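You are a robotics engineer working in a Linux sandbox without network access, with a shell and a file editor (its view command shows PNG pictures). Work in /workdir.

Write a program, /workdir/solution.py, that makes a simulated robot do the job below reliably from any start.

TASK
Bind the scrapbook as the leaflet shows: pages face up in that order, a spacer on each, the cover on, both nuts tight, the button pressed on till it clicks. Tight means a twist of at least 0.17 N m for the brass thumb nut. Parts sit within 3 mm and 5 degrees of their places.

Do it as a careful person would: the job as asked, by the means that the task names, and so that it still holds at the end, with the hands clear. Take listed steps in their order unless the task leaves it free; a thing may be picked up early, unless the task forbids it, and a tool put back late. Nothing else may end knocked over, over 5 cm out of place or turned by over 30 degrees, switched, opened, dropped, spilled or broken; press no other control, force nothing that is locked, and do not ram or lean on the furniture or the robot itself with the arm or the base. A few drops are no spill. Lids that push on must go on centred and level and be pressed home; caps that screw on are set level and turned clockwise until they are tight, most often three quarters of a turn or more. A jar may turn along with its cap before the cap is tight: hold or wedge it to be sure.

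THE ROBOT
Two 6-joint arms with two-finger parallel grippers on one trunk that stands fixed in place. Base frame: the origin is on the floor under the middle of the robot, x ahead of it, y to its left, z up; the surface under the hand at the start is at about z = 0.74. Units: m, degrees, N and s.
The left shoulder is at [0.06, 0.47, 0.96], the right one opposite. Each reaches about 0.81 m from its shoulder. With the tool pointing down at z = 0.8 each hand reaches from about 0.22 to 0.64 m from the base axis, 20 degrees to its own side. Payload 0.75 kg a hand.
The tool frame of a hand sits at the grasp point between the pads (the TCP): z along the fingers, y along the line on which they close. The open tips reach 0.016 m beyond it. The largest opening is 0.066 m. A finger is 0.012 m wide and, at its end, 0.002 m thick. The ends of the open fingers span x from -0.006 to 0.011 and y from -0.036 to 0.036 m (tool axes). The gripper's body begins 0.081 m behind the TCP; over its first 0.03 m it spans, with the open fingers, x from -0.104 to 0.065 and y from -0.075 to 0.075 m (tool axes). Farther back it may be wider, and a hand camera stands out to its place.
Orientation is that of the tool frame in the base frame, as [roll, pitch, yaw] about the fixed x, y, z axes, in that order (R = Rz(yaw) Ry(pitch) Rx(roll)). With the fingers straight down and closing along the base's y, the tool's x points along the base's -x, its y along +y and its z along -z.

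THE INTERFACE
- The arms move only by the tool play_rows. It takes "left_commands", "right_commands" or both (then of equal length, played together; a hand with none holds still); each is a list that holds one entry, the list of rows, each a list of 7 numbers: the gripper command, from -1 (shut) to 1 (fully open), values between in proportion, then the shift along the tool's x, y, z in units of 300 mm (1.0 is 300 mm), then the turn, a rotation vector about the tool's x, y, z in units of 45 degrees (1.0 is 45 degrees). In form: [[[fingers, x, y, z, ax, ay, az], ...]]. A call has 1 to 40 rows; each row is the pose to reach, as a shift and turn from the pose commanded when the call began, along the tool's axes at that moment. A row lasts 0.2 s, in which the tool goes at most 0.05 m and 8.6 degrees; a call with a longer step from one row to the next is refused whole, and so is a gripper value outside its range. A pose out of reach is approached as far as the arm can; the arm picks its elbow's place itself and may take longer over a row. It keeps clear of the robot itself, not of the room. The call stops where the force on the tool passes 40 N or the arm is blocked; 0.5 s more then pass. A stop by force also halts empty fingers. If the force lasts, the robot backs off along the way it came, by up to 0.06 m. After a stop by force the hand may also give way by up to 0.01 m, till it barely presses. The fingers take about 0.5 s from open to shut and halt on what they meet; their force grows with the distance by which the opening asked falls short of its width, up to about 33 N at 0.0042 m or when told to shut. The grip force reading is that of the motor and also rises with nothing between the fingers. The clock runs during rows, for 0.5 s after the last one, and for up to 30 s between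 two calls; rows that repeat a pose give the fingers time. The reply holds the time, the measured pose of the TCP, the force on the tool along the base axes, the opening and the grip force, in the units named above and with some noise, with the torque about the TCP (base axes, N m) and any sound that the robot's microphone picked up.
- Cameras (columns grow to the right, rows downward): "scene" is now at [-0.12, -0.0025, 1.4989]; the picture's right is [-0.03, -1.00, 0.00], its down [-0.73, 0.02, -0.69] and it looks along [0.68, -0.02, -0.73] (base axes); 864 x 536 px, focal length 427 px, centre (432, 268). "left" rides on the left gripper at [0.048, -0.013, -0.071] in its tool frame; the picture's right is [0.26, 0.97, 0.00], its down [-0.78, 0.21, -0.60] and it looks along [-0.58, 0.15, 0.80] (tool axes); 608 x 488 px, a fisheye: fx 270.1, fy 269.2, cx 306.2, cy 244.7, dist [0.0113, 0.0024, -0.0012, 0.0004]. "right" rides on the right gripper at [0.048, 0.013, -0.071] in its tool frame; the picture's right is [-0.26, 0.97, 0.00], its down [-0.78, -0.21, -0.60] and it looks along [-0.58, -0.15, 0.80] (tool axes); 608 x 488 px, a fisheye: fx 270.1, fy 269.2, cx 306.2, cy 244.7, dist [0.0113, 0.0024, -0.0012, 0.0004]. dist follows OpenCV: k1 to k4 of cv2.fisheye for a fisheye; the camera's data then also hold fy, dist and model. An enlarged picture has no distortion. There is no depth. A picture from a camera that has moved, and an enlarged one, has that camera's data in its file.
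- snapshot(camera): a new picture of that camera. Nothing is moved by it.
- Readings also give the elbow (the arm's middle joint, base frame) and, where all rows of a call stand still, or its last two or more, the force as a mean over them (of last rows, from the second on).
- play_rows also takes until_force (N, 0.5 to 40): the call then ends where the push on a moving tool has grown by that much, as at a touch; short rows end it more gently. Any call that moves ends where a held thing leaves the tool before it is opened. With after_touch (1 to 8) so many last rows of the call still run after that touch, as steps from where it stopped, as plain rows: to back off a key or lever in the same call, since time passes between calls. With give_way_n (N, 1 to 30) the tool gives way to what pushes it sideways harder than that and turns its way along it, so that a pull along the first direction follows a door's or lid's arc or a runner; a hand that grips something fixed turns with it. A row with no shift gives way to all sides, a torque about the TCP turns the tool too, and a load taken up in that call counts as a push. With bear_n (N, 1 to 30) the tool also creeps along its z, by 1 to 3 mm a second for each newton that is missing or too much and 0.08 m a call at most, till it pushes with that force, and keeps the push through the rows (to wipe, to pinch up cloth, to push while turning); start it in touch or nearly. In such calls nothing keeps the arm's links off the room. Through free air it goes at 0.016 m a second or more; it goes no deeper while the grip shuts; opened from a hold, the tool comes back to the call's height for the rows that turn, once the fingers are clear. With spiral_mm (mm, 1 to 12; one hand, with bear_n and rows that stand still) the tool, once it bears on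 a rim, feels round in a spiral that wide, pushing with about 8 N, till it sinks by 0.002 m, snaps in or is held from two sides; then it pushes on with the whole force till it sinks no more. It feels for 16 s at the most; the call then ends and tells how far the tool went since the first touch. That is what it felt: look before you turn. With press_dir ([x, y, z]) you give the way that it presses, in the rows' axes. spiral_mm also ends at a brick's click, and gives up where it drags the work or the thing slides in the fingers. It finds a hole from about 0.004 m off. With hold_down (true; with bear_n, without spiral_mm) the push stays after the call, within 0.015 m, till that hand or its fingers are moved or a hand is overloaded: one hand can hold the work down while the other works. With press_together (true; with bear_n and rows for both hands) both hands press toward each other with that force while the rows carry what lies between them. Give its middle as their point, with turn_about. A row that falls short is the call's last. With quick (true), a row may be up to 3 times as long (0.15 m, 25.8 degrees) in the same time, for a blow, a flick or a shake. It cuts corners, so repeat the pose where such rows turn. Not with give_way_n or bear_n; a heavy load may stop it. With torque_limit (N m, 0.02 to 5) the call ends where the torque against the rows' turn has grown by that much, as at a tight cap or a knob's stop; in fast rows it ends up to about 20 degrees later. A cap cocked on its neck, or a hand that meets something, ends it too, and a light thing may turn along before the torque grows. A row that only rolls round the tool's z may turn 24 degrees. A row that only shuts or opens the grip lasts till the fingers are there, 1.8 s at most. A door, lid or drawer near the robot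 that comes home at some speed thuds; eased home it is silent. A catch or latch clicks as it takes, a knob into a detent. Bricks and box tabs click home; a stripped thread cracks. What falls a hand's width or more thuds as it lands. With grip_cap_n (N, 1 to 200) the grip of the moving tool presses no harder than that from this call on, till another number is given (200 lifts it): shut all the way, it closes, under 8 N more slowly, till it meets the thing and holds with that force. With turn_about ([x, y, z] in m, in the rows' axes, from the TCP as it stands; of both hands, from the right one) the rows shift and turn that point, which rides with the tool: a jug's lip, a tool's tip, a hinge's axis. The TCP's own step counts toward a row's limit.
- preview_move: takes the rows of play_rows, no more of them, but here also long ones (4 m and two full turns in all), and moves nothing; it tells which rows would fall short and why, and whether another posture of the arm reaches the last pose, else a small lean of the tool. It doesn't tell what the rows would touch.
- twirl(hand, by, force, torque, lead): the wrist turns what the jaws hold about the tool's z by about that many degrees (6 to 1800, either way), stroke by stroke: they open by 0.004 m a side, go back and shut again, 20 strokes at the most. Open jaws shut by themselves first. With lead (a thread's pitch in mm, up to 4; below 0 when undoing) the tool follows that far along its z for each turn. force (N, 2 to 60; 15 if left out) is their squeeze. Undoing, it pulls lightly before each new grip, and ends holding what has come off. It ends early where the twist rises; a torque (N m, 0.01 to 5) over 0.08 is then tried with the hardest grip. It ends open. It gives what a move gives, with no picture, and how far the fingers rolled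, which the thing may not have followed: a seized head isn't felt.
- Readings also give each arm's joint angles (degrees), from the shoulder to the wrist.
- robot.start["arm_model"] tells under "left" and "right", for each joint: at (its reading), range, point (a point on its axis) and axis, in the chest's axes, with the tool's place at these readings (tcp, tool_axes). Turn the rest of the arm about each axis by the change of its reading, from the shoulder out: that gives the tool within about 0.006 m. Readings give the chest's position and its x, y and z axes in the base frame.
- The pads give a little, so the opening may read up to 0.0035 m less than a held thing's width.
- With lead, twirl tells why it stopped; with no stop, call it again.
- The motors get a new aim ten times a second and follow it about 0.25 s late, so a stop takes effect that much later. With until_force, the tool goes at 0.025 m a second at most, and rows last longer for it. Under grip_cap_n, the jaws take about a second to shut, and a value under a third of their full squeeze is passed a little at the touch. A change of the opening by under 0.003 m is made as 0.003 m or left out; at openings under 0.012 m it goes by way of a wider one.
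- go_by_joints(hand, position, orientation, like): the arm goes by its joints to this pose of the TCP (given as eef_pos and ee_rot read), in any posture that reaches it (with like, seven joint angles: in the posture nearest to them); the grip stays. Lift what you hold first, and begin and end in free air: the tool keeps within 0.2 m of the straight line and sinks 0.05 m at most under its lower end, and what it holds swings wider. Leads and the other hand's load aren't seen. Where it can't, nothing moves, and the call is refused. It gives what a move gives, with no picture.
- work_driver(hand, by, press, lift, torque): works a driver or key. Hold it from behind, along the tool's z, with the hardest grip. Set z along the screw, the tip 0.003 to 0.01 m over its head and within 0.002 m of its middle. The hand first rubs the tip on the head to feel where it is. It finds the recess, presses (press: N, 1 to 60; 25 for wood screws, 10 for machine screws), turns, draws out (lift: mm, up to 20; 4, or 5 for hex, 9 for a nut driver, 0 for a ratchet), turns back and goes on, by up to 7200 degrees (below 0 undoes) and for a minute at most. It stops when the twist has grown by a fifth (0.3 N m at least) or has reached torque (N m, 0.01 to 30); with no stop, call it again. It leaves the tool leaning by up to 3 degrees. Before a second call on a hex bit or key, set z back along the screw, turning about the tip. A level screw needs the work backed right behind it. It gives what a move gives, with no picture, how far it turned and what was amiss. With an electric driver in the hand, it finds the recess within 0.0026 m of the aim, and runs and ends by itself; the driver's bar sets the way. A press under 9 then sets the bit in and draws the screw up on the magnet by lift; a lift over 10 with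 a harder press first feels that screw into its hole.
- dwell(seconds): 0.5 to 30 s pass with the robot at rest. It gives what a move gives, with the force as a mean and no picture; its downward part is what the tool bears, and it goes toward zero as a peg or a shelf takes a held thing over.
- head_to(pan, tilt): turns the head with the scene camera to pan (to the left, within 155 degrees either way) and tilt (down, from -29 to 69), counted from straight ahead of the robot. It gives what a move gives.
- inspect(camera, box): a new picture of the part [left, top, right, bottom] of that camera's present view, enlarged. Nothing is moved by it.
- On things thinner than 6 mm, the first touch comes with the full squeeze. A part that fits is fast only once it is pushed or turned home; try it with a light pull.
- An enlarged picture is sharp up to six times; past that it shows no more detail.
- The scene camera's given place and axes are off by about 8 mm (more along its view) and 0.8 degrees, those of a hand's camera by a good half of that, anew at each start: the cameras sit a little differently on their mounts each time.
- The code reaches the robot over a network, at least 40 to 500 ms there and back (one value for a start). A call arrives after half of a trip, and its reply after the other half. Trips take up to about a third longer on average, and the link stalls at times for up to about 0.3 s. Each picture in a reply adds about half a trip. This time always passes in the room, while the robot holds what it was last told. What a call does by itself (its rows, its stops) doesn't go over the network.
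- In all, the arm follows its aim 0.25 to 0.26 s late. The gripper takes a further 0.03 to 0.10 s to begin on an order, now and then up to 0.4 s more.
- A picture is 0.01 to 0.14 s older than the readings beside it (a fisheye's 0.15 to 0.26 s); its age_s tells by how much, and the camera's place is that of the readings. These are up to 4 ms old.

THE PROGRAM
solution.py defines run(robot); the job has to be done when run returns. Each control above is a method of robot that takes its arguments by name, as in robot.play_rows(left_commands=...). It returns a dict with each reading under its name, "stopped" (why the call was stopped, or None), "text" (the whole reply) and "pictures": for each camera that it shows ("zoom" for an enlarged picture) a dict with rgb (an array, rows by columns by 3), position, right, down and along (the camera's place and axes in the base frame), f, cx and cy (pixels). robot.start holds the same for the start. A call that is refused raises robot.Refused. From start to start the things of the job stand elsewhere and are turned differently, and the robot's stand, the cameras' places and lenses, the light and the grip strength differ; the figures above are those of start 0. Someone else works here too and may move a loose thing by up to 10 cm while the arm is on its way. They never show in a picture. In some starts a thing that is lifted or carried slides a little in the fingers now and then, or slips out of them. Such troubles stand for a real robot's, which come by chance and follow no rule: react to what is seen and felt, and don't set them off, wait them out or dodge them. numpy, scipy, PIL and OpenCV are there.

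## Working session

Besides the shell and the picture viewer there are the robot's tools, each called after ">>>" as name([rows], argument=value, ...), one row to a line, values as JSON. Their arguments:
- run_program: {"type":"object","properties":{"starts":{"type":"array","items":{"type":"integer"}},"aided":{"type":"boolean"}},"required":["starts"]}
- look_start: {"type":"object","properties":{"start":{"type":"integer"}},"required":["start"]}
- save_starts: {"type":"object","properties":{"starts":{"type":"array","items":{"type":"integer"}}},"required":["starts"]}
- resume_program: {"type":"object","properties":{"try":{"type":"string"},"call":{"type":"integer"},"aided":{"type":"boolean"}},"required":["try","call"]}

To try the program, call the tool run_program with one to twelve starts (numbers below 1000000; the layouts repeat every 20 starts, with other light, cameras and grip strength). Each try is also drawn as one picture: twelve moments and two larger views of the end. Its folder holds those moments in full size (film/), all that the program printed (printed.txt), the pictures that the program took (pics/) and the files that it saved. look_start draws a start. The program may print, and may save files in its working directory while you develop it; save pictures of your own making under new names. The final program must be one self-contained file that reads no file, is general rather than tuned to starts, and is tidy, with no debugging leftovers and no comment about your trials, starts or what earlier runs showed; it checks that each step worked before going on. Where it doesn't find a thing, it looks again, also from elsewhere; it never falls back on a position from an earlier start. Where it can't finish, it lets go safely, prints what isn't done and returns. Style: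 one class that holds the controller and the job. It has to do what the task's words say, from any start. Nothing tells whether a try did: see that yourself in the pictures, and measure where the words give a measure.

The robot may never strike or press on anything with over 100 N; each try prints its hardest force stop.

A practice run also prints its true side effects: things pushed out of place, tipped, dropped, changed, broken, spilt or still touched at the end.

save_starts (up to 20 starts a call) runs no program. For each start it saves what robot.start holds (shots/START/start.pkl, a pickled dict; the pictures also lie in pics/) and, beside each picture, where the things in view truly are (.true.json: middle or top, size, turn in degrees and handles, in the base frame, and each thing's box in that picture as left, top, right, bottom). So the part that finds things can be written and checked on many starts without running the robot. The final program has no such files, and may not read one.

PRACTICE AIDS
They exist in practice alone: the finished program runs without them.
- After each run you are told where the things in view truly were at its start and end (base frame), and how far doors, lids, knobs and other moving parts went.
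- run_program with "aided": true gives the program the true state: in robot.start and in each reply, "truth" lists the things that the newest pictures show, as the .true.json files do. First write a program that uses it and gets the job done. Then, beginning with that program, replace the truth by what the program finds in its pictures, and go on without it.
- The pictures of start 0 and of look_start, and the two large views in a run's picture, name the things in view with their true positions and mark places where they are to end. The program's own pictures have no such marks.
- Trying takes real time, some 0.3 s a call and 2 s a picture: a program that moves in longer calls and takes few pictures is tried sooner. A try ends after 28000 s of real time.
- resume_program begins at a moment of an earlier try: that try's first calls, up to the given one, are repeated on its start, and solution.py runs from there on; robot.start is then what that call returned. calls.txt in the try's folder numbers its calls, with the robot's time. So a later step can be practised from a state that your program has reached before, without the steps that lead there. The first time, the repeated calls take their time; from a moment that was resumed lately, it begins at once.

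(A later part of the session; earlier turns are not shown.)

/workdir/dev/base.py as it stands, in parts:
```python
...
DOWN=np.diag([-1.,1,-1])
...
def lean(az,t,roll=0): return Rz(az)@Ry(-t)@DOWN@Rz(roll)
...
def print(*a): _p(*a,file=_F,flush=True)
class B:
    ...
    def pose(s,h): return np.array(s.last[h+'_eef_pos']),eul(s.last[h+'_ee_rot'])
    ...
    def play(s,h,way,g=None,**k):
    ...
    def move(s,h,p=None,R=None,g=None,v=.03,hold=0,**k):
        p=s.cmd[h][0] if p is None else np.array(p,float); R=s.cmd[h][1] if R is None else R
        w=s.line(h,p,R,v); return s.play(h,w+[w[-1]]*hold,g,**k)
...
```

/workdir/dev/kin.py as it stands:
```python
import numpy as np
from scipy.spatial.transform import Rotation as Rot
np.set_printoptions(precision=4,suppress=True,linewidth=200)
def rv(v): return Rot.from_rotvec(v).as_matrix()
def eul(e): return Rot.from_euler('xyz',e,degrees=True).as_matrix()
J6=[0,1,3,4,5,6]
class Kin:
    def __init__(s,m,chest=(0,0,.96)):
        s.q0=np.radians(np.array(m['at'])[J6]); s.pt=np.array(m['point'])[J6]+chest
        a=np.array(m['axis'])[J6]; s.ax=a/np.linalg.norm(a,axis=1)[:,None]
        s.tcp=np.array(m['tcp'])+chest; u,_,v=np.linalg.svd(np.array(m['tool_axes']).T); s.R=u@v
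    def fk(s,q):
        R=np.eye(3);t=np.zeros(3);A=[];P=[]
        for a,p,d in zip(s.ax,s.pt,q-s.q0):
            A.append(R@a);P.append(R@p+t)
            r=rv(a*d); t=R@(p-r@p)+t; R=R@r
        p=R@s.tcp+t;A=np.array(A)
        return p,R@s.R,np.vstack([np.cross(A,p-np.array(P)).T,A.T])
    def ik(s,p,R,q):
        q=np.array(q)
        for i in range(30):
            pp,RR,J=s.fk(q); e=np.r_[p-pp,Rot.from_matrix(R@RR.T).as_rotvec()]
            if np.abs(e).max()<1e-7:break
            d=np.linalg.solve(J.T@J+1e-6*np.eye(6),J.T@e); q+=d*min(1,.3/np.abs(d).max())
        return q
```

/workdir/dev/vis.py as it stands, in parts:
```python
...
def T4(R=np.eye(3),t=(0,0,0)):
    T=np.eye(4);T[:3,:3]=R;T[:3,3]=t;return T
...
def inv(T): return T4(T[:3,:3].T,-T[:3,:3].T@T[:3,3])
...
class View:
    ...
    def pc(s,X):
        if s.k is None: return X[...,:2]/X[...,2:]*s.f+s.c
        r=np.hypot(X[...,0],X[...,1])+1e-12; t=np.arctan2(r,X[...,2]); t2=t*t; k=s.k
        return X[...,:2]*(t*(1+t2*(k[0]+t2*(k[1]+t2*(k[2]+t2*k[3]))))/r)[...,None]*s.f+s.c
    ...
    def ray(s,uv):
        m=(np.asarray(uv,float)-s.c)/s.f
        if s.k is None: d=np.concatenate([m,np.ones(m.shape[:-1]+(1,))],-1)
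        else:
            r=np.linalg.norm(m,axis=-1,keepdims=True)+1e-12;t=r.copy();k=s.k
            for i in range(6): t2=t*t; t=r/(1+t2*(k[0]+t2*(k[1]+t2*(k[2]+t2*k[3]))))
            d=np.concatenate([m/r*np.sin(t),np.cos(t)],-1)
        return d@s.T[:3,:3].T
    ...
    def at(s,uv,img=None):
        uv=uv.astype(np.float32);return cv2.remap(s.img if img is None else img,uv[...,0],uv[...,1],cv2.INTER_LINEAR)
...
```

```bash
cd /workdir; cat dev/e2.py; cat dev/a7.py; cat dev/mont.py; python3 -c "
import pickle
s=pickle.load(open('shots/0/start.pkl','rb'))
print(s.keys()); print(s['arm_model'])
"
```

```text
def run(robot):
    b=B(robot); b.log.append(dict(start={k:v for k,v in robot.start.items() if k!='pictures'}))
    def park(h): b.move(h,[.30,.47 if h=='left' else -.47,1.05],DOWN,v=.045)
    park('left');park('right')
    robot.head_to(pan=0,tilt=50)
    b.snap('scene',tag='full')
    for x in range(190,620,110):
        b.snap('scene',[x,235,x+144,324],'z6'); b.snap('scene',[x,300,x+144,389],'z6')
    def zoom(h,P,half,tag):
        pic=b.snap(h,tag=tag)
        d=np.array([pic['right'],pic['down'],pic['along']])@(np.array(P)-pic['position'])
        th=np.arctan2(np.hypot(*d[:2]),d[2]); uv=d[:2]/np.hypot(*d[:2])*th*pic['f']+[pic['cx'],pic['cy']]
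        uv=np.clip(uv,half,[608-half,488-half])
        b.snap(h,[uv[0]-half,uv[1]-half,uv[0]+half,uv[1]+half],tag+'_z')
    for h,L in (('left',[(.51,.38),(.36,.38),(.36,.21),(.51,.21),(.46,.08),(.38,.06)]),('right',[(.51,-.32),(.51,-.15),(.36,-.175),(.38,-.06)])):
        for x,y in L:
            b.move(h,[x+.01,y,.88],lean(0,-10 if x<.4 else 0)); b.show(h)
            zoom(h,[x,y,.76],125,'geo')
        sg=1 if h=='left' else -1
        for p,R in [([.40,sg*.25,.88],lean(0,25)),([.45,sg*.1,.90],lean(0,30)),([.45,sg*.1,.90],lean(-sg*40,20)),([.42,sg*.15,.92],lean(0,0,60)),([.42,sg*.15,.92],lean(0,0,-60)),
                    ([.36,sg*.3,.95],lean(0,0,0)),([.50,sg*.3,.85],lean(0,35)),([.35,sg*.05,.83],lean(0,10)),([.44,0,.88],lean(0,30))]:
            b.move(h,p,R); b.show(h); b.snap(h,tag='cal')
        p0=np.array([.44,0,.88])
        for ax in (1,0,2):
            for d in (3,6,9,12,9,6,3,0,-3,0):
                p=p0.copy();p[ax]+=d/1000*(1 if ax else -1)
                b.move(h,p); b.show(h,f'ax{ax} {d}'); b.snap(h,tag=f'ax{ax} {d}')
        b.move(h,[.40,sg*.2,.92],DOWN)
        for g in (1,.3,-.4,-1):
            b.move(h,g=g,hold=4); b.snap(h,[186,110,426,290],f'g{g}')
        b.move(h,g=1)
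        park(h)
    b.save()
import pickle,sys
from vis import *
from mont import mont
from scipy.optimize import least_squares
for s in (0,):
    try: d=pickle.load(open(f'../shots/{s}/start.pkl','rb'))
    except: continue
    for h in('left','right'):
        K=Kin(d['arm_model'][h],d['chest position']);M=inv(T4(K.R,K.tcp))@View(d['pictures'][h]).T;print(s,h,M[:3,3],M[:3,2],(K.tcp-d[h+'_eef_pos'])*1000,d['pictures'][h]['f'])
        if s==0: globals()['M'+h]=M
Vs=[]
for i,s in enumerate((0,20)):
    L=pickle.load(open(f'../runs/006_start{s}/log.pkl','rb'))
    for e in L[1:]:
        if e.get('tag') in ('g1','g0.3','g-0.4'):
            v=View(e['pic']);h=e['cam'];v.T=globals()['M'+h].copy();Vs.append((2*i+(h=='right'),v,e['rep'][h+'_finger_gap']))
SD=int(sys.argv[1])
def model(x,gap,sg):
    hw,th,a,b,c=x[:5];g=gap/2
    V=np.array([[hw+a*.02,g+th+b*.02,-.004],[hw,g+th,.016],[hw,g,.016],[-hw,g,.016],[-hw-c*.02,g,-.004]])*[1,sg,1]
    P=[];D=[]
    for k in (0,2,3):
        for t in np.linspace(.12,.88,14): P.append(V[k]+t*(V[k+1]-V[k]));D.append((V[k+1]-V[k])*sg*SD/np.linalg.norm(V[k+1]-V[k]))
    return np.array(P),np.array(D)
x=np.r_[.0055,.0008,.3,.5,.15,np.zeros(24)];x[5:8]=[0,0,-.003];x[11:14]=[-.002,-.0034,-.001];x[17:20]=[-.006,.0038,-.002];x[23:26]=[.003,.003,-.007]
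SG=1
for rad in (20,15,10,7,5,3,3):
    O=[]
    for k,v,gap in Vs:
        for sg in (1,-1):
            P,D=model(x,gap,sg);T=inv(T4(rv(x[8+6*k:11+6*k]),x[5+6*k:8+6*k]))
            uv,n,S,pr=edges(v,T,P,D,rad);g=np.gradient(cv2.GaussianBlur(np.log(pr.max(-1)+30),(7,1),1.5),axis=1)
            pass
            g=g*np.sign(1 if True else -1)*SG if 'SG' in globals() else np.abs(g)
            j=(g*(np.abs(S)<=rad)).argmax(1);O.append((k,v,gap,sg,uv+n*S[j][:,None],n,(g.max(1)>.03)&(uv>4).all(1)&(uv<604).all(1)))
    def res(x):
        o=[x[5:].reshape(4,6)[:,3:].ravel()/.005,[(x[0]-.006)/.001,(x[1]-.001)/.001,(x[2]-.25)/.1]]
        for k,v,gap,sg,U,n,ok in O:
            T=inv(T4(rv(x[8+6*k:11+6*k]),x[5+6*k:8+6*k]));o.append(((v.px(ap(T,model(x,gap,sg)[0]))-U)*n).sum(1)[ok])
        return np.concatenate(o)
    r=least_squares(res,x,loss='soft_l1',f_scale=max(.5,rad/10),x_scale=np.r_[.001,.001,.1,.1,.1,[.001]*24]);x=r.x;print(rad,np.median(np.abs(r.fun)),x[:5])
print(x[5:].reshape(4,6)*[1000,1000,1000,57,57,57])
mont([draw(v,[(v.px(ap(inv(T4(rv(x[8+6*k:11+6*k]),x[5+6*k:8+6*k])),model(x,gap,sg)[0])),(255,255,0)) for sg in(1,-1)])[150:500] for k,v,gap in Vs[::3]+Vs[1::6]],2,500)
import sys,cv2,numpy as np
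def mont(ims,cols,w=None,out='/tmp/m.png'):
    ims=[cv2.imread(i) if isinstance(i,str) else i for i in ims]
    w=w or ims[0].shape[1]
    ims=[cv2.resize(i,(w,int(round(i.shape[0]*w/i.shape[1]))),interpolation=cv2.INTER_AREA) for i in ims]
    h=max(i.shape[0] for i in ims)
    ims=[np.pad(i,((0,h-i.shape[0]),(0,0),(0,0))) for i in ims]
    while len(ims)%cols: ims.append(np.zeros_like(ims[0]))
    cv2.imwrite(out,np.vstack([np.hstack(ims[i:i+cols]) for i in range(0,len(ims),cols)]))
if __name__=='__main__':
    mont(sys.argv[3:],int(sys.argv[1]),int(sys.argv[2]))
dict_keys(['stopped', 'text', 't', 'left_eef_pos', 'left_ee_rot', 'left_wrist_force', 'left_moment', 'left_finger_gap', 'left_grip_force', 'left_joint angles', 'left_elbow', 'right_eef_pos', 'right_ee_rot', 'right_wrist_force', 'right_moment', 'right_finger_gap', 'right_grip_force', 'right_joint angles', 'right_elbow', 'chest position', 'chest axes', 'head pan, tilt', 'pictures', 'arm_model'])
{'left': {'at': [54.04, 26.17, 0.01, 67.85, -0.06, 86.89, 53.85], 'range': [[-175.0, 175.0], [-104.0, 70.0], [0.0, 0.0], [2.0, 178.0], [-175.0, 175.0], [-105.0, 126.0], [-175.0, 175.0]], 'point': [[0.06, 0.47, -0.048], [0.06, 0.47, 0.0], [0.06, 0.47, 0.0], [0.1691, 0.3196, 0.243], [0.2862, 0.1582, 0.229], [0.3448, 0.0774, 0.222], [0.3439, 0.0788, 0.1172]], 'axis': [[0.0, 0.0, -1.0], [0.8094, 0.5872, 0.0], [0.0, 0.0, 0.0], [0.8094, 0.5872, 0.0], [-0.5858, 0.8074, 0.07], [0.8095, 0.5872, 0.001], [0.0085, -0.0134, 0.9999]], 'slides': [False, False, False, False, False, False, False], 'tcp': [0.3432, 0.0801, 0.0223], 'tool_axes': [[-1.0, 0.0025, 0.0078], [0.0026, 0.9999, 0.0134], [-0.0077, 0.0134, -0.9999]]}, 'right': {'at': [40.32, 7.12, 0.0, 95.9, -0.04, 77.76, 40.01], 'range': [[-175.0, 175.0], [-104.0, 70.0], [0.0, 0.0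], [2.0, 178.0], [-175.0, 175.0], [-105.0, 126.0], [-175.0, 175.0]], 'point': [[0.06, -0.47, -0.048], [0.06, -0.47, 0.0], [0.06, -0.47, 0.0], [0.1334, -0.4077, 0.2903], [0.282, -0.2816, 0.2453], [0.3563, -0.2186, 0.2227], [0.3552, -0.2196, 0.118]], 'axis': [[0.0, 0.0, 1.0], [-0.647, 0.7625, 0.0], [0.0, 0.0, 0.0], [-0.647, 0.7625, 0.0], [0.7429, 0.6304, -0.2252], [-0.6471, 0.7624, -0.0006], [-0.0099, -0.0093, -0.9999]], 'slides': [False, False, False, False, False, False, False], 'tcp': [0.3544, -0.2205, 0.023], 'tool_axes': [[-0.9999, -0.0046, 0.0092], [-0.0047, 0.9999, -0.0092], [-0.0091, -0.0093, -0.9999]]}}
```

```bash
cd /workdir; rm -f /tmp/m.png; python3 dev/mont.py 3 600 runs/006_start0/pics/00{6,8}_zoom.png runs/006_start0/pics/010_zoom.png runs/006_start0/pics/0{09,11,13}_zoom.png; cat runs/006_start0/calls.txt | head -30; ls runs/006_start0/pics | tr '\n' ' '
```

```text
1 2.4 s play_rows
2 4.5 s play_rows
3 5.7 s head_to
4 5.9 s snapshot
5 6.3 s inspect
6 6.6 s inspect
7 6.9 s inspect
8 7.2 s inspect
9 7.5 s inspect
10 7.8 s inspect
11 8.1 s inspect
12 8.5 s inspect
13 11.3 s play_rows
14 11.5 s snapshot
15 11.8 s inspect
16 13.9 s play_rows
17 14.1 s snapshot
18 14.4 s inspect
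19 16.5 s play_rows
20 16.7 s snapshot
21 17.0 s inspect
22 19.0 s play_rows
23 19.3 s snapshot
24 19.6 s inspect
25 21.5 s play_rows
26 21.7 s snapshot
27 22.0 s inspect
28 23.4 s play_rows
29 23.7 s snapshot
30 24.0 s inspect
000_left.json 000_left.png 000_right.json 000_right.png 000_scene.json 000_scene.png 005_scene.json 005_scene.png 006_zoom.json 006_zoom.png 007_zoom.json 007_zoom.png 008_zoom.json 008_zoom.png 009_zoom.json 009_zoom.png 010_zoom.json 010_zoom.png 011_zoom.json 011_zoom.png 012_zoom.json 012_zoom.png 013_zoom.json 013_zoom.png 016_left.json 016_left.png 017_zoom.json 017_zoom.png 019_left.json 019_left.png 020_zoom.json 020_zoom.png 023_left.json 023_left.png 024_zoom.json 024_zoom.png 026_left.json 026_left.png 027_zoom.json 027_zoom.png 029_left.json 029_left.png 031_zoom.json 031_zoom.png 033_left.json 033_left.png 034_zoom.json 034_zoom.png 036_left.json 036_left.png 039_left.json 039_left.png 041_left.json 041_left.png 043_left.json 043_left.png 046_left.json 046_left.png 048_left.json 048_left.png 051_left.json 051_left.png 053_left.json 053_left.png 055_left.json 055_left.png 058_left.json 058_left.png 060_left.json 060_left.png 062_left.json 062_left.png 064_left.json 064_left.png 067_left.json 067_left.png 069_left.json 069_left.png 071_left.json 071_left.png 073_left.json 073_left.png 076_left.json 076_left.png 078_left.json 078_left.png 080_left.json 080_left.png 082_left.json 082_left.png 085_left.json 085_left.png 087_left.json 087_left.png 089_left.json 089_left.png 091_left.json 091_left.png 094_left.json 094_left.png 096_left.json 096_left.png 098_left.json 098_left.png 100_left.json 100_left.png 103_left.json 103_left.png 105_left.json 105_left.png 107_left.json 107_left.png 109_left.json 109_left.png 112_left.json 112_left.png 114_left.json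 114_left.png 116_left.json 116_left.png 118_left.json 118_left.png 121_left.json 121_left.png 123_left.json 123_left.png 127_zoom.json 127_zoom.png 129_zoom.json 129_zoom.png 131_zoom.json 131_zoom.png 134_zoom.json 134_zoom.png 139_right.json 139_right.png 140_zoom.json 140_zoom.png 142_right.json 142_right.png 143_zoom.json 143_zoom.png 145_right.json 145_right.png 146_zoom.json 146_zoom.png 149_right.json 149_right.png 150_zoom.json 150_zoom.png 152_right.json 152_right.png 155_right.json 155_right.png 157_right.json 157_right.png 160_right.json 160_right.png 162_right.json 162_right.png 165_right.json 165_right.png 167_right.json 167_right.png 169_right.json 169_right.png 172_right.json 172_right.png 174_right.json 174_right.png 176_right.json 176_right.png 178_right.json 178_right.png 180_right.json 180_right.png 182_right.json 182_right.png 185_right.json 185_right.png 187_right.json 187_right.png 189_right.json 189_right.png 191_right.json 191_right.png 193_right.json 193_right.png 195_right.json 195_right.png 197_right.json 197_right.png 200_right.json 200_right.png 202_right.json 202_right.png 204_right.json 204_right.png 206_right.json 206_right.png 208_right.json 208_right.png 210_right.json 210_right.png 212_right.json 212_right.png 215_right.json 215_right.png 217_right.json 217_right.png 219_right.json 219_right.png 221_right.json 221_right.png 223_right.json 223_right.png 225_right.json 225_right.png 227_right.json 227_right.png 230_right.json 230_right.png 232_right.json 232_right.png 234_right.json 234_right.png 236_right.json 236_right.png 239_zoom.json 239_zoom.png 242_zoom.json 242_zoom.png 244_zoom.json 244_zoom.png 246_zoom.json 246_zoom.png 
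```

View /tmp/m.png

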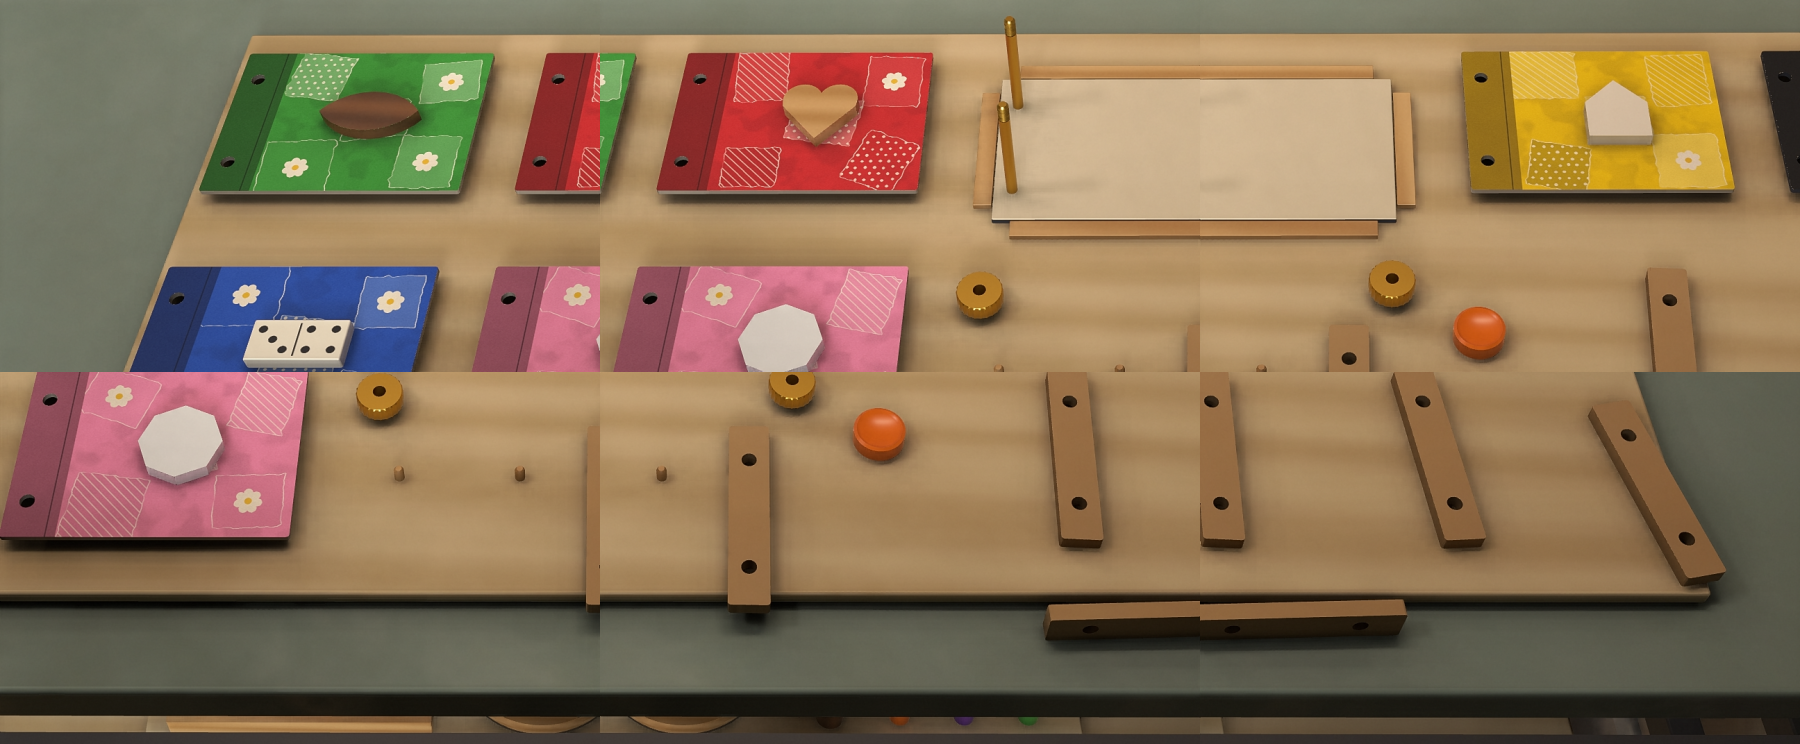

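```bash
cd /workdir/dev; cat > b1.py <<'E'
import pickle
from vis import *
for s in (0,20):
    L=pickle.load(open(f'../runs/006_start{s}/log.pkl','rb'))
    st=L[0]['start']
    for h in('left','right'):
        K=Kin(st['arm_model'][h],st['chest position'])
        E=[];C=[]
        for e in L[1:]:
            if e.get('cam')==h and e['pic'].get('dist') is not None:
                r=e['rep'];q=np.radians(np.array(r[h+'_joint angles'])[J6]);p,R,J=K.fk(q)
                T=T4(eul(r[h+'_ee_rot']),r[h+'_eef_pos']);V=View(e['pic']).T
                E.append(np.r_[(p-T[:3,3])*1000,np.degrees(Rot.from_matrix(R@T[:3,:3].T).as_rotvec())])
                M=inv(T)@V;M2=inv(T4(R,p))@V
                C.append(np.r_[M[:3,3]*1000,np.degrees(Rot.from_matrix(M[:3,:3]).as_rotvec()),M2[:3,3]*1000,np.degrees(Rot.from_matrix(M2[:3,:3]).as_rotvec())])
        E=np.array(E);C=np.array(C);print(s,h,len(E),'fk-read mean',E.mean(0),'sd',E.std(0));print('   cam in tool',C.mean(0),'\n   sd',C.std(0))
e=[e for e in L[1:] if e.get('cam')=='left'][0];print({k:v for k,v in e['pic'].items() if k!='rgb'});print(e['rep']['text'])
# zoom vs fisheye
P=[e for e in L[1:] if e.get('tag') in('geo','geo_z')]
for a,b in zip(P[::2],P[1::2]):
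    va,vb=View(a['pic']),View(b['pic']);g=np.stack(np.meshgrid(np.arange(vb.rgb.shape[1]),np.arange(vb.rgb.shape[0])),-1).astype(float)
    w=va.at(va.pc(vb.ray(g)@vb.T[:3,:3]));A=cv2.GaussianBlur(w.mean(-1),(0,0),1.5);B=cv2.GaussianBlur(vb.img.mean(-1),(0,0),2)
    W=np.eye(2,3,dtype=np.float32);cc,W=cv2.findTransformECC(A[40:-40,40:-40],B[40:-40,40:-40],W,cv2.MOTION_AFFINE,(3,50,1e-6),None,1)
    print(a['cam'],round(cc,4),'f',round(vb.f[0]),'shift',W@[264,264,1]-264,W[:,:2].ravel(),'dT',(vb.T[:3,3]-va.T[:3,3])*1000)
E
python3 b1.py
```

```text
0 left 45 fk-read mean [ 0.2325  0.0272 -0.0054  0.016   0.0277  0.0259] sd [0.277  0.2671 0.3808 0.0476 0.0495 0.0527]
   cam in tool [ 48.3529 -12.5116 -69.6463 -31.1253 -23.9387  72.44    48.5826 -12.5148 -69.7105 -31.1211 -23.9797  72.4402] 
   sd [0.4768 0.2761 0.2785 0.0409 0.0869 0.0826 0.5387 0.3972 0.473  0.0412 0.0895 0.0797]
0 right 43 fk-read mean [ 0.3579 -0.2147  0.1065 -0.0057 -0.0064 -0.0082] sd [0.2541 0.2484 0.3559 0.0481 0.0526 0.0594]
   cam in tool [ 48.5654  13.0067 -70.7552 -25.6424 -33.3285 100.772   48.9093  13.2145 -70.8105 -25.6445 -33.3154 100.7725] 
   sd [0.2758 0.2848 0.3157 0.0731 0.0619 0.1097 0.4368 0.3311 0.4708 0.0872 0.0548 0.1106]
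20 left 45 fk-read mean [ 0.2045  0.0463 -0.103   0.0014 -0.0046  0.0196] sd [0.2842 0.2633 0.3424 0.0567 0.0449 0.0436]
   cam in tool [ 48.3243 -12.4862 -69.7546 -31.1747 -24.0394  72.4781  48.4495 -12.5122 -69.9335 -31.1638 -24.0443  72.4916] 
   sd [0.5252 0.2509 0.176  0.0722 0.0763 0.0843 0.6086 0.3001 0.3013 0.0551 0.0881 0.0921]
20 right 43 fk-read mean [ 0.1378 -0.0017 -0.0881 -0.015  -0.0017  0.0009] sd [0.29   0.2349 0.3763 0.0538 0.0495 0.0525]
   cam in tool [ 48.2832  12.9489 -70.3543 -25.709  -33.4067 100.8466  48.3532  12.9347 -70.4847 -25.7173 -33.3997 100.8567] 
   sd [0.3211 0.3285 0.3576 0.1098 0.0712 0.0788 0.3862 0.3571 0.4844 0.1145 0.0663 0.0813]
{'position': array([0.4728, 0.3715, 0.9489]), 'right': array([-0.2543,  0.967 , -0.01  ]), 'down': array([0.7814, 0.2116, 0.587 ]), 'along': array([ 0.5698,  0.1416, -0.8095]), 'f': 270.1, 'cx': 306.2, 'cy': 244.7, 'fy': 269.2, 'dist': array([ 0.0113,  0.0024, -0.0012,  0.0004]), 'model': 'fisheye', 'age_s': 0.217}
t: 13.7
left_eef_pos: [0.5183, 0.3833, 0.8785]
left_ee_rot: [-179.3, -0.7, 179.9]
left_wrist_force: [-7.0, 2.2, 1.3]
left_moment: [0.07, 0.18, -0.05]
left_finger_gap: 0.066
left_grip_force: 0.1
left_joint angles: [10.3, 27.9, 0.0, 85.4, 0.9, 67.3, 9.9]
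left_elbow: [0.2499, 0.4349, 1.1971]
right_eef_pos: [0.3014, -0.4672, 1.0474]
right_ee_rot: [179.3, -0.1, -179.9]
right_wrist_force: [2.9, 0.1, 0.8]
right_moment: [-0.05, -0.12, 0.03]
right_finger_gap: 0.066
right_grip_force: 0.0
right_joint angles: [0.1, -22.2, 0.0, 114.7, 0.7, 87.6, -0.1]
right_elbow: [0.0022, -0.4701, 1.2603]
left joints allow a turn about the tool's z of: [180.0, -160.0]
chest position: [0.0001, -0.0, 0.9599]
chest axes: [[1.0, 0.0, 0.0], [0.0, 1.0, 0.0], [0.0, 0.0, 1.0]]
head pan, tilt: [0.0, 50.0]
left 0.9872 f 430 shift [ 0.8844 -1.8834] [ 1.0028 -0.0008 -0.0001  1.0084] dT [0.1 0.  0.1]
left 0.995 f 467 shift [0.0923 0.8896] [1.0008 0.0013 0.0005 0.9988] dT [-0.1  0.   0. ]
left 0.9964 f 466 shift [0.3451 0.1662] [0.9996 0.     0.0006 0.9996] dT [ 0.1 -0.1  0. ]
left 0.9686 f 428 shift [-0.1737 -1.2174] [ 1.0005  0.0018 -0.0009  1.0064] dT [0. 0. 0.]
left 0.8749 f 425 shift [ 0.6321 -0.3854] [ 0.9999 -0.0007 -0.0006  1.0013] dT [0. 0. 0.]
left 0.9957 f 466 shift [-0.1243  0.3622] [0.9993 0.002  0.0002 0.9993] dT [-0.1  0.   0.1]
right 0.9326 f 423 shift [-0.5015 -2.1346] [1.0035 0.0032 0.0011 1.0132] dT [0.1 0.  0. ]
right 0.9936 f 433 shift [-0.1556 -0.5913] [1.0023 0.002  0.0002 1.0041] dT [0. 0. 0.]
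right 0.9962 f 466 shift [0.479  0.4345] [ 0.9996 -0.001   0.0002  0.9982] dT [0.  0.  0.1]
right 0.9934 f 467 shift [0.3075 0.0733] [ 0.9999 -0.0001 -0.0008  1.0012] dT [ 0.   0.  -0.2]
```

```bash
cd /workdir/dev; cat > e3.py <<'E'
def run(robot):
    b=B(robot); st=robot.start
    K={h:Kin(st['arm_model'][h],st['chest position']) for h in('left','right')}
    def qr(h):
        q=np.radians(np.array(b.last[h+'_joint angles'])[J6]); return K[h].ik(*b.pose(h),q)
    def rec(h,tag):
        q=qr(h);c=K[h].ik(*b.cmd[h],q)
        print(tag,h,'t',b.last['t'],'p',(b.pose(h)[0]*1000).round(1),'q',np.degrees(q).round(2),'e',np.degrees(q-c).round(2))
    b.move('right',[.30,-.47,1.05],DOWN,v=.045)
    for h,P,R in(('left',[.44,.08,.88],DOWN),('right',[.44,.008,.88],lean(0,13))):
        b.move(h,P,R); rec(h,'arrive')
        for i in range(4): b.last=robot.dwell(seconds=.5); rec(h,'dwell')
        b.last=robot.dwell(seconds=5); rec(h,'dwell5')
        for j,amp in ((0,.8),(1,3),(2,2),(3,1.2),(4,1.2),(5,1.2)):
            c0=K[h].ik(*b.cmd[h],qr(h))
            for f in (.25,.5,.75,1,.75,.5,.25,0,-.25,-.5,-.25,0):
                c=c0.copy();c[j]+=np.radians(amp*f)*(-1 if j==1 else 1);p,R,_=K[h].fk(c)
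                b.play(h,[(p,R)]*3); rec(h,f'j{j} {f}')
        b.move(h,[.30,.47 if h=='left' else -.47,1.05],DOWN,v=.045)
E
(cat base.py kin.py e3.py) > ../solution.py
```

```text
(no output)
```

>>> run_program(starts=[21])

```text
start 21: the program ran to its end; ended at 210 s after 159 calls; force stops 0; side effects: none; picture: runs/007_start21/film.png
truly, at the start (base frame, m): green leaf page middle [0.56, 0.33, 0.763], turned -90.0 degrees; spacer strip middle [0.344, -0.074, 0.755], turned 72.0 degrees; red heart page middle [0.56, 0.16, 0.763], turned -90.0 degrees; spacer strip middle [0.41, -0.225, 0.755], turned -93.0 degrees; blue domino page middle [0.41, 0.33, 0.763], turned -90.0 degrees; spacer strip middle [0.41, -0.28, 0.755], turned -90.0 degrees; yellow house page middle [0.56, -0.2, 0.763], turned -90.0 degrees; spacer strip middle [0.41, -0.335, 0.755], turned -87.0 degrees; pink tile page middle [0.41, 0.16, 0.763], turned -90.0 degrees; spacer strip middle [0.385, -0.448, 0.755], turned 30.0 degrees; black front cover middle [0.56, -0.37, 0.763], turned -90.0 degrees; brass thumb nut middle [0.394, 0.013, 0.757], turned -23.0 degrees; brass thumb nut middle [0.452, 0.003, 0.757], turned 107.0 degrees; orange cover button middle [0.454, -0.121, 0.756], turned 175.0 degrees; glue book project board middle [0.485, -0.02, 0.749], turned -90.0 degrees; back cover with posts middle [0.545, -0.02, 0.788], turned -90.0 degrees
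truly, at the end (base frame, m): green leaf page middle [0.56, 0.33, 0.763], turned -90.0 degrees; spacer strip middle [0.344, -0.074, 0.755], turned 72.0 degrees; red heart page middle [0.56, 0.16, 0.763], turned -90.0 degrees; spacer strip middle [0.41, -0.225, 0.755], turned -93.0 degrees; blue domino page middle [0.41, 0.33, 0.763], turned -90.0 degrees; spacer strip middle [0.41, -0.28, 0.755], turned -90.0 degrees; yellow house page middle [0.56, -0.2, 0.763], turned -90.0 degrees; spacer strip middle [0.41, -0.335, 0.755], turned -87.0 degrees; pink tile page middle [0.41, 0.16, 0.763], turned -90.0 degrees; spacer strip middle [0.385, -0.448, 0.755], turned 30.0 degrees; black front cover middle [0.56, -0.37, 0.763], turned -90.0 degrees; brass thumb nut middle [0.394, 0.013, 0.757], turned -23.0 degrees; brass thumb nut middle [0.452, 0.003, 0.757], turned 107.0 degrees; orange cover button middle [0.454, -0.121, 0.756], turned 175.0 degrees
```

```bash
cd /workdir; python3 - <<'E'
import re
for l in open('runs/007_start21/out.txt'):
    m=re.match(r'(.*) (left|right) t (\S+) p \[(.*)\] q \[(.*)\] e \[(.*)\]',l)
    tag=m[1];q=m[5].split();e=m[6].split()
    if tag[0]=='j':
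        j=int(tag[1]); 
        if tag.endswith(' 0.25') and not locals().get('cur')==(m[2],j): cur=(m[2],j);print('\n',m[2],j,end=': ')
        print(f'{q[j]}({e[j]})',end=' ')
    else: print('\n',tag,m[3],' '.join(m[4].split()),'|',' '.join(e),end='')
E
```

```text
 arrive 4.4 437.2 79.9 881.7 | 0.19 -0.12 -0.1 0.08 0.72 0.27
 dwell 5.5 437.9 79.2 881.4 | 0.19 0.02 -0.31 0.08 0.64 0.27
 dwell 6.6 438. 79.1 881.4 | 0.19 0.06 -0.37 0.08 0.67 0.27
 dwell 7.7 438.1 79. 881.4 | 0.16 0.03 -0.32 0.15 0.57 0.24
 dwell 8.8 438.2 78.9 881.4 | 0.16 0.06 -0.39 0.15 0.61 0.24
 dwell5 14.4 438.2 78.5 881.4 | 0.22 0.08 -0.41 0.08 0.55 0.3
 left 0: 45.91(-0.02) 45.97(-0.15) 46.13(-0.2) 46.49(-0.04) 46.49(0.16) 46.2(0.08) 46.07(0.15) 46.02(0.3) 45.83(0.31) 45.49(0.17) 45.49(-0.03) 45.68(-0.05) 
 left 1: 43.78(0.94) 43.76(1.67) 43.36(2.02) 42.34(1.75) 42.26(0.93) 42.3(0.21) 42.25(-0.59) 43.16(-0.43) 44.11(-0.23) 44.72(-0.37) 44.78(0.44) 44.77(1.19) 
 left 2: 57.11(-0.66) 57.57(-0.7) 58.86(0.09) 58.92(-0.35) 58.79(0.02) 58.3(0.03) 58.13(0.36) 57.9(0.63) 56.43(-0.34) 56.04(-0.23) 56.22(-0.55) 57.07(-0.2) 
 left 3: 0.41(0.07) 0.98(0.35) 0.98(0.05) 1.49(0.25) 1.34(0.41) 0.99(0.35) 0.77(0.43) 0.77(0.73) 0.12(0.38) 0.12(0.68) 0.04(0.31) 0.11(0.08) 
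 left 4: 79.78(0.3) 79.61(-0.16) 79.93(-0.14) 80.37(-0.01) 80.5(0.43) 80.54(0.76) 79.55(0.07) 79.76(0.58) 79.84(0.96) 78.69(0.11) 78.62(-0.25) 79.03(-0.14) 
 left 5: 45.64(-0.34) 45.84(-0.43) 46.09(-0.48) 46.39(-0.49) 46.39(-0.19) 46.09(-0.19) 46.08(0.11) 45.69(0.02) 45.69(0.32) 45.03(-0.05) 45.02(-0.35) 45.08(-0.6) 
 arrive 108.8 439.3 8.4 880.5 | 0.08 -0.02 -0.05 -0.01 0.1 -0.32
 dwell 109.9 439.8 8.8 880.9 | 0.09 0.19 -0.53 -0.09 0.3 -0.35
 dwell 111.0 439.9 8.7 881. | 0.08 0.18 -0.53 -0.09 0.31 -0.37
 dwell 112.1 440. 8.8 881. | 0.07 0.25 -0.67 -0.09 0.37 -0.38
 dwell 113.2 440. 8.8 881. | 0.07 0.25 -0.67 -0.09 0.37 -0.38
 dwell5 118.8 440.2 8.8 880.9 | 0.06 0.35 -0.83 -0.1 0.46 -0.31
 right 0: 55.08(-0.08) 55.27(-0.1) 55.41(-0.15) 55.65(-0.11) 55.64(0.08) 55.46(0.1) 55.24(0.08) 55.09(0.12) 54.9(0.14) 54.68(0.11) 54.68(-0.08) 54.72(-0.24) 
 right 1: 57.5(1.35) 57.61(2.21) 56.93(2.27) 56.69(2.79) 56.47(1.82) 56.43(1.03) 56.92(0.76) 57.16(0.26) 57.92(0.27) 58.25(-0.15) 58.5(0.85) 58.56(1.66) 
 right 2: 31.58(-1.88) 32.18(-1.78) 32.57(-1.89) 33.84(-1.12) 32.13(-2.34) 32.58(-1.38) 31.8(-1.67) 31.3(-1.66) 30.5(-1.97) 29.91(-2.06) 30.64(-1.82) 30.34(-2.62) 
 right 3: -10.42(-0.06) -10.12(-0.05) -9.81(-0.05) -9.9(-0.44) -9.63(0.13) -10.14(-0.08) -10.14(0.22) -10.72(-0.06) -10.72(0.24) -11.3(-0.04) -11.09(-0.13) -11.03(-0.37) 
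 right 4: 83.85(0.81) 83.68(0.34) 84.69(1.05) 84.77(0.83) 84.92(1.28) 84.79(1.45) 84.42(1.38) 84.04(1.3) 84.32(1.88) 82.67(0.53) 83.21(0.77) 83.11(0.37) 
 right 5: 55.68(-0.2) 55.76(-0.41) 55.93(-0.55) 56.19(-0.58) 56.23(-0.24) 56.21(0.03) 55.95(0.07) 55.63(0.05) 55.4(0.13) 54.92(-0.05) 54.92(-0.35) 55.29(-0.29) 
```

```bash
cd /workdir; grep -E "^j[124] .* left" runs/007_start21/out.txt | sed 's/  */ /g'
```

```text
j1 0.25 left t 30.2 p [440.3 79.2 881.4] q [45.68 43.78 56.64 0.25 79.68 45.69] e [-0.04 0.94 -0.63 0.22 0.5 0.02]
j1 0.5 left t 31.4 p [440.3 79. 882.6] q [45.7 43.76 56.44 0.25 79.9 45.71] e [-0.03 1.67 -0.83 0.22 0.72 0.04]
j1 0.75 left t 32.7 p [440.7 78. 887.2] q [45.72 43.36 56.29 0.32 79.95 45.72] e [-0.01 2.02 -0.98 0.28 0.78 0.04]
j1 1 left t 33.9 p [441.6 77.1 896.6] q [45.7 42.34 56.37 0.37 79.84 45.68] e [-0.03 1.75 -0.9 0.34 0.66 0.01]
j1 0.75 left t 35.1 p [441.7 77. 896.1] q [45.7 42.26 56.6 0.37 79.54 45.68] e [-0.03 0.93 -0.67 0.34 0.36 0. ]
j1 0.5 left t 36.3 p [441.4 77.7 894. ] q [45.72 42.3 56.94 0.23 79.3 45.72] e [-0.01 0.21 -0.32 0.19 0.13 0.05]
j1 0.25 left t 37.5 p [441.3 77.8 892.7] q [45.69 42.25 57.28 0.3 78.94 45.68] e [-0.03 -0.59 0.01 0.27 -0.23 0.01]
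j1 0 left t 38.7 p [440.2 79.1 883.8] q [45.7 43.16 57.32 0.25 79.05 45.71] e [-0.02 -0.43 0.05 0.21 -0.12 0.04]
j1 -0.25 left t 39.9 p [438.8 80.3 875.5] q [45.71 44.11 57.18 0.26 79.37 45.72] e [-0.01 -0.23 -0.09 0.23 0.2 0.04]
j1 -0.5 left t 41.1 p [439.2 80. 869.8] q [45.68 44.72 57.16 0.34 79. 45.66] e [-0.05 -0.37 -0.11 0.3 -0.18 -0.01]
j1 -0.25 left t 42.4 p [438.2 80.4 870. ] q [45.7 44.78 57.02 0.41 79.43 45.66] e [-0.03 0.44 -0.25 0.38 0.26 -0.01]
j1 0 left t 43.6 p [438.4 80.2 870.2] q [45.72 44.77 56.98 0.34 79.4 45.71] e [-0. 1.19 -0.28 0.3 0.23 0.03]
j2 0.25 left t 44.8 p [438.4 80.2 870.1] q [45.7 44.72 57.11 0.41 79.26 45.67] e [-0.03 1.13 -0.66 0.37 0.08 -0.01]
j2 0.5 left t 46.0 p [436.3 82.9 867.5] q [45.7 44.75 57.57 0.28 79.62 45.69] e [-0.02 1.16 -0.7 0.24 0.44 0.01]
j2 0.75 left t 47.2 p [433.6 85.4 862. ] q [45.72 44.64 58.86 0.29 79. 45.69] e [-0.01 1.06 0.09 0.25 -0.18 0.01]
j2 1 left t 48.4 p [433. 86.1 861. ] q [45.71 44.72 58.92 0.29 79.14 45.67] e [-0.01 1.13 -0.35 0.26 -0.03 0. ]
j2 0.75 left t 49.7 p [433.4 85.9 862.9] q [45.7 44.59 58.79 0.29 79.27 45.66] e [-0.03 1. 0.02 0.25 0.09 -0.01]
j2 0.5 left t 50.9 p [434.7 84.4 865.7] q [45.71 44.55 58.3 0.28 79.37 45.69] e [-0.01 0.96 0.03 0.25 0.19 0.02]
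j2 0.25 left t 52.1 p [435.9 83.6 866.6] q [45.71 44.54 58.13 0.21 79.19 45.71] e [-0.02 0.95 0.36 0.17 0.02 0.03]
j2 0 left t 53.3 p [437. 82.1 868.5] q [45.71 44.46 57.9 0.27 79.01 45.7 ] e [-0.01 0.87 0.63 0.24 -0.17 0.03]
j2 -0.25 left t 54.5 p [440.1 79. 875.4] q [45.68 44.52 56.43 0.33 79.64 45.58] e [-0.04 0.94 -0.34 0.29 0.46 -0.1 ]
j2 -0.5 left t 55.7 p [441.8 77.4 877.5] q [45.68 44.51 56.04 0.32 79.47 45.57] e [-0.05 0.92 -0.23 0.29 0.3 -0.1 ]
j2 -0.25 left t 57.0 p [441.7 77.3 876.9] q [45.72 44.48 56.22 0.25 79.26 45.63] e [-0.01 0.89 -0.55 0.21 0.08 -0.05]
j2 0 left t 58.2 p [439. 79. 872.7] q [45.72 44.46 57.07 0.48 79.06 45.68] e [-0.01 0.87 -0.2 0.44 -0.12 0. ]
j4 0.25 left t 74.0 p [438.7 80.2 875.7] q [45.75 44.29 56.81 0.19 79.78 45.67] e [ 0.03 0.7 -0.46 0.15 0.3 -0. ]
j4 0.5 left t 75.2 p [438.5 80.4 875. ] q [45.75 44.25 57.01 0.19 79.61 45.67] e [ 0.03 0.67 -0.26 0.16 -0.16 -0. ]
j4 0.75 left t 76.4 p [437.9 80.8 874.9] q [45.71 44.33 56.89 0.34 79.93 45.7 ] e [-0.01 0.74 -0.37 0.3 -0.14 0.03]
j4 1 left t 77.6 p [436.8 82.1 875.3] q [45.75 44.26 56.96 0.2 80.37 45.66] e [ 0.03 0.67 -0.31 0.16 -0.01 -0.01]
j4 0.75 left t 78.8 p [436.7 82.3 875.7] q [45.72 44.24 56.91 0.27 80.5 45.61] e [-0.01 0.66 -0.36 0.24 0.43 -0.06]
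j4 0.5 left t 80.0 p [436.9 81.7 875.9] q [45.77 44.32 56.73 0.2 80.54 45.68] e [ 0.05 0.73 -0.54 0.16 0.76 0.01]
j4 0.25 left t 81.3 p [438.4 80.2 875.3] q [45.75 44.19 57.07 0.26 79.55 45.65] e [ 0.02 0.6 -0.2 0.23 0.07 -0.02]
j4 0 left t 82.5 p [439.2 79.5 876.8] q [45.74 44.26 56.64 0.26 79.76 45.65] e [ 0.02 0.67 -0.62 0.22 0.58 -0.03]
j4 -0.25 left t 83.7 p [439.4 79.4 877. ] q [45.73 44.31 56.52 0.26 79.84 45.64] e [ 0.01 0.72 -0.75 0.22 0.96 -0.03]
j4 -0.5 left t 84.9 p [440.8 77.5 875.1] q [45.75 44.31 56.89 0.32 78.69 45.64] e [ 0.02 0.72 -0.37 0.29 0.11 -0.04]
j4 -0.25 left t 86.1 p [440.4 77.4 875. ] q [45.73 44.26 57.01 0.47 78.62 45.59] e [ 0.01 0.67 -0.26 0.43 -0.25 -0.08]
j4 0 left t 87.3 p [439.5 78.8 875.1] q [45.75 44.21 57.06 0.33 79.03 45.64] e [ 0.02 0.63 -0.2 0.29 -0.14 -0.04]
```

```bash
cd /workdir/dev; cat > e3.py <<'E'
def run(robot):
    b=B(robot); st=robot.start
    def rec(h,tag):
        print(tag,'t',b.last['t'],'p',(b.pose(h)[0]*1000).round(1),b.last[h+'_ee_rot'],'q',np.array(b.last[h+'_joint angles'])[J6],'F',b.last[h+'_wrist_force'])
    b.move('right',[.30,-.47,1.05],DOWN,v=.045)
    h='left'
    b.move(h,[.42,.08,.88],DOWN); rec(h,'arrive')
    for n in (1,1,1,1,3,3,3,3,10,10,10):
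        b.play(h,[b.cmd[h]]*n); rec(h,f'zero{n}')
    for i in range(2): b.last=robot.dwell(seconds=.5); rec(h,'dwell')
    for i in range(14):
        b.move(h,b.cmd[h][0]+[0,.0005,0]); rec(h,'y+.5')
        if i%4==3: b.last=robot.dwell(seconds=1); rec(h,'dwell')
    for i in range(14):
        b.move(h,b.cmd[h][0]+[0,0,-.002],hold=2); rec(h,'z-2')
        if i%4==3: b.last=robot.dwell(seconds=1); rec(h,'dwell')
E
(cat base.py kin.py e3.py) > ../solution.py
```

```text
(no output)
```

>>> run_program(starts=[21])

```text
start 21: the program ran to its end; ended at 61 s after 49 calls; force stops 0; side effects: none; picture: runs/008_start21/film.png
truly, at the start (base frame, m): green leaf page middle [0.56, 0.33, 0.763], turned -90.0 degrees; spacer strip middle [0.344, -0.074, 0.755], turned 72.0 degrees; red heart page middle [0.56, 0.16, 0.763], turned -90.0 degrees; spacer strip middle [0.41, -0.225, 0.755], turned -93.0 degrees; blue domino page middle [0.41, 0.33, 0.763], turned -90.0 degrees; spacer strip middle [0.41, -0.28, 0.755], turned -90.0 degrees; yellow house page middle [0.56, -0.2, 0.763], turned -90.0 degrees; spacer strip middle [0.41, -0.335, 0.755], turned -87.0 degrees; pink tile page middle [0.41, 0.16, 0.763], turned -90.0 degrees; spacer strip middle [0.385, -0.448, 0.755], turned 30.0 degrees; black front cover middle [0.56, -0.37, 0.763], turned -90.0 degrees; brass thumb nut middle [0.394, 0.013, 0.757], turned -23.0 degrees; brass thumb nut middle [0.452, 0.003, 0.757], turned 107.0 degrees; orange cover button middle [0.454, -0.121, 0.756], turned 175.0 degrees; glue book project board middle [0.485, -0.02, 0.749], turned -90.0 degrees; back cover with posts middle [0.545, -0.02, 0.788], turned -90.0 degrees
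truly, at the end (base frame, m): green leaf page middle [0.56, 0.33, 0.763], turned -90.0 degrees; spacer strip middle [0.344, -0.074, 0.755], turned 72.0 degrees; red heart page middle [0.56, 0.16, 0.763], turned -90.0 degrees; spacer strip middle [0.41, -0.225, 0.755], turned -93.0 degrees; blue domino page middle [0.41, 0.33, 0.763], turned -90.0 degrees; spacer strip middle [0.41, -0.28, 0.755], turned -90.0 degrees; yellow house page middle [0.56, -0.2, 0.763], turned -90.0 degrees; spacer strip middle [0.41, -0.335, 0.755], turned -87.0 degrees; pink tile page middle [0.41, 0.16, 0.763], turned -90.0 degrees; spacer strip middle [0.385, -0.448, 0.755], turned 30.0 degrees; black front cover middle [0.56, -0.37, 0.763], turned -90.0 degrees; brass thumb nut middle [0.394, 0.013, 0.757], turned -23.0 degrees; brass thumb nut middle [0.452, 0.003, 0.757], turned 107.0 degrees; orange cover button middle [0.454, -0.121, 0.756], turned 175.0 degrees; glue book project board middle [0.485, -0.02, 0.749], turned -90.0 degrees; back cover with posts middle [0.545, -0.02, 0.788], turned -90.0 degrees
```

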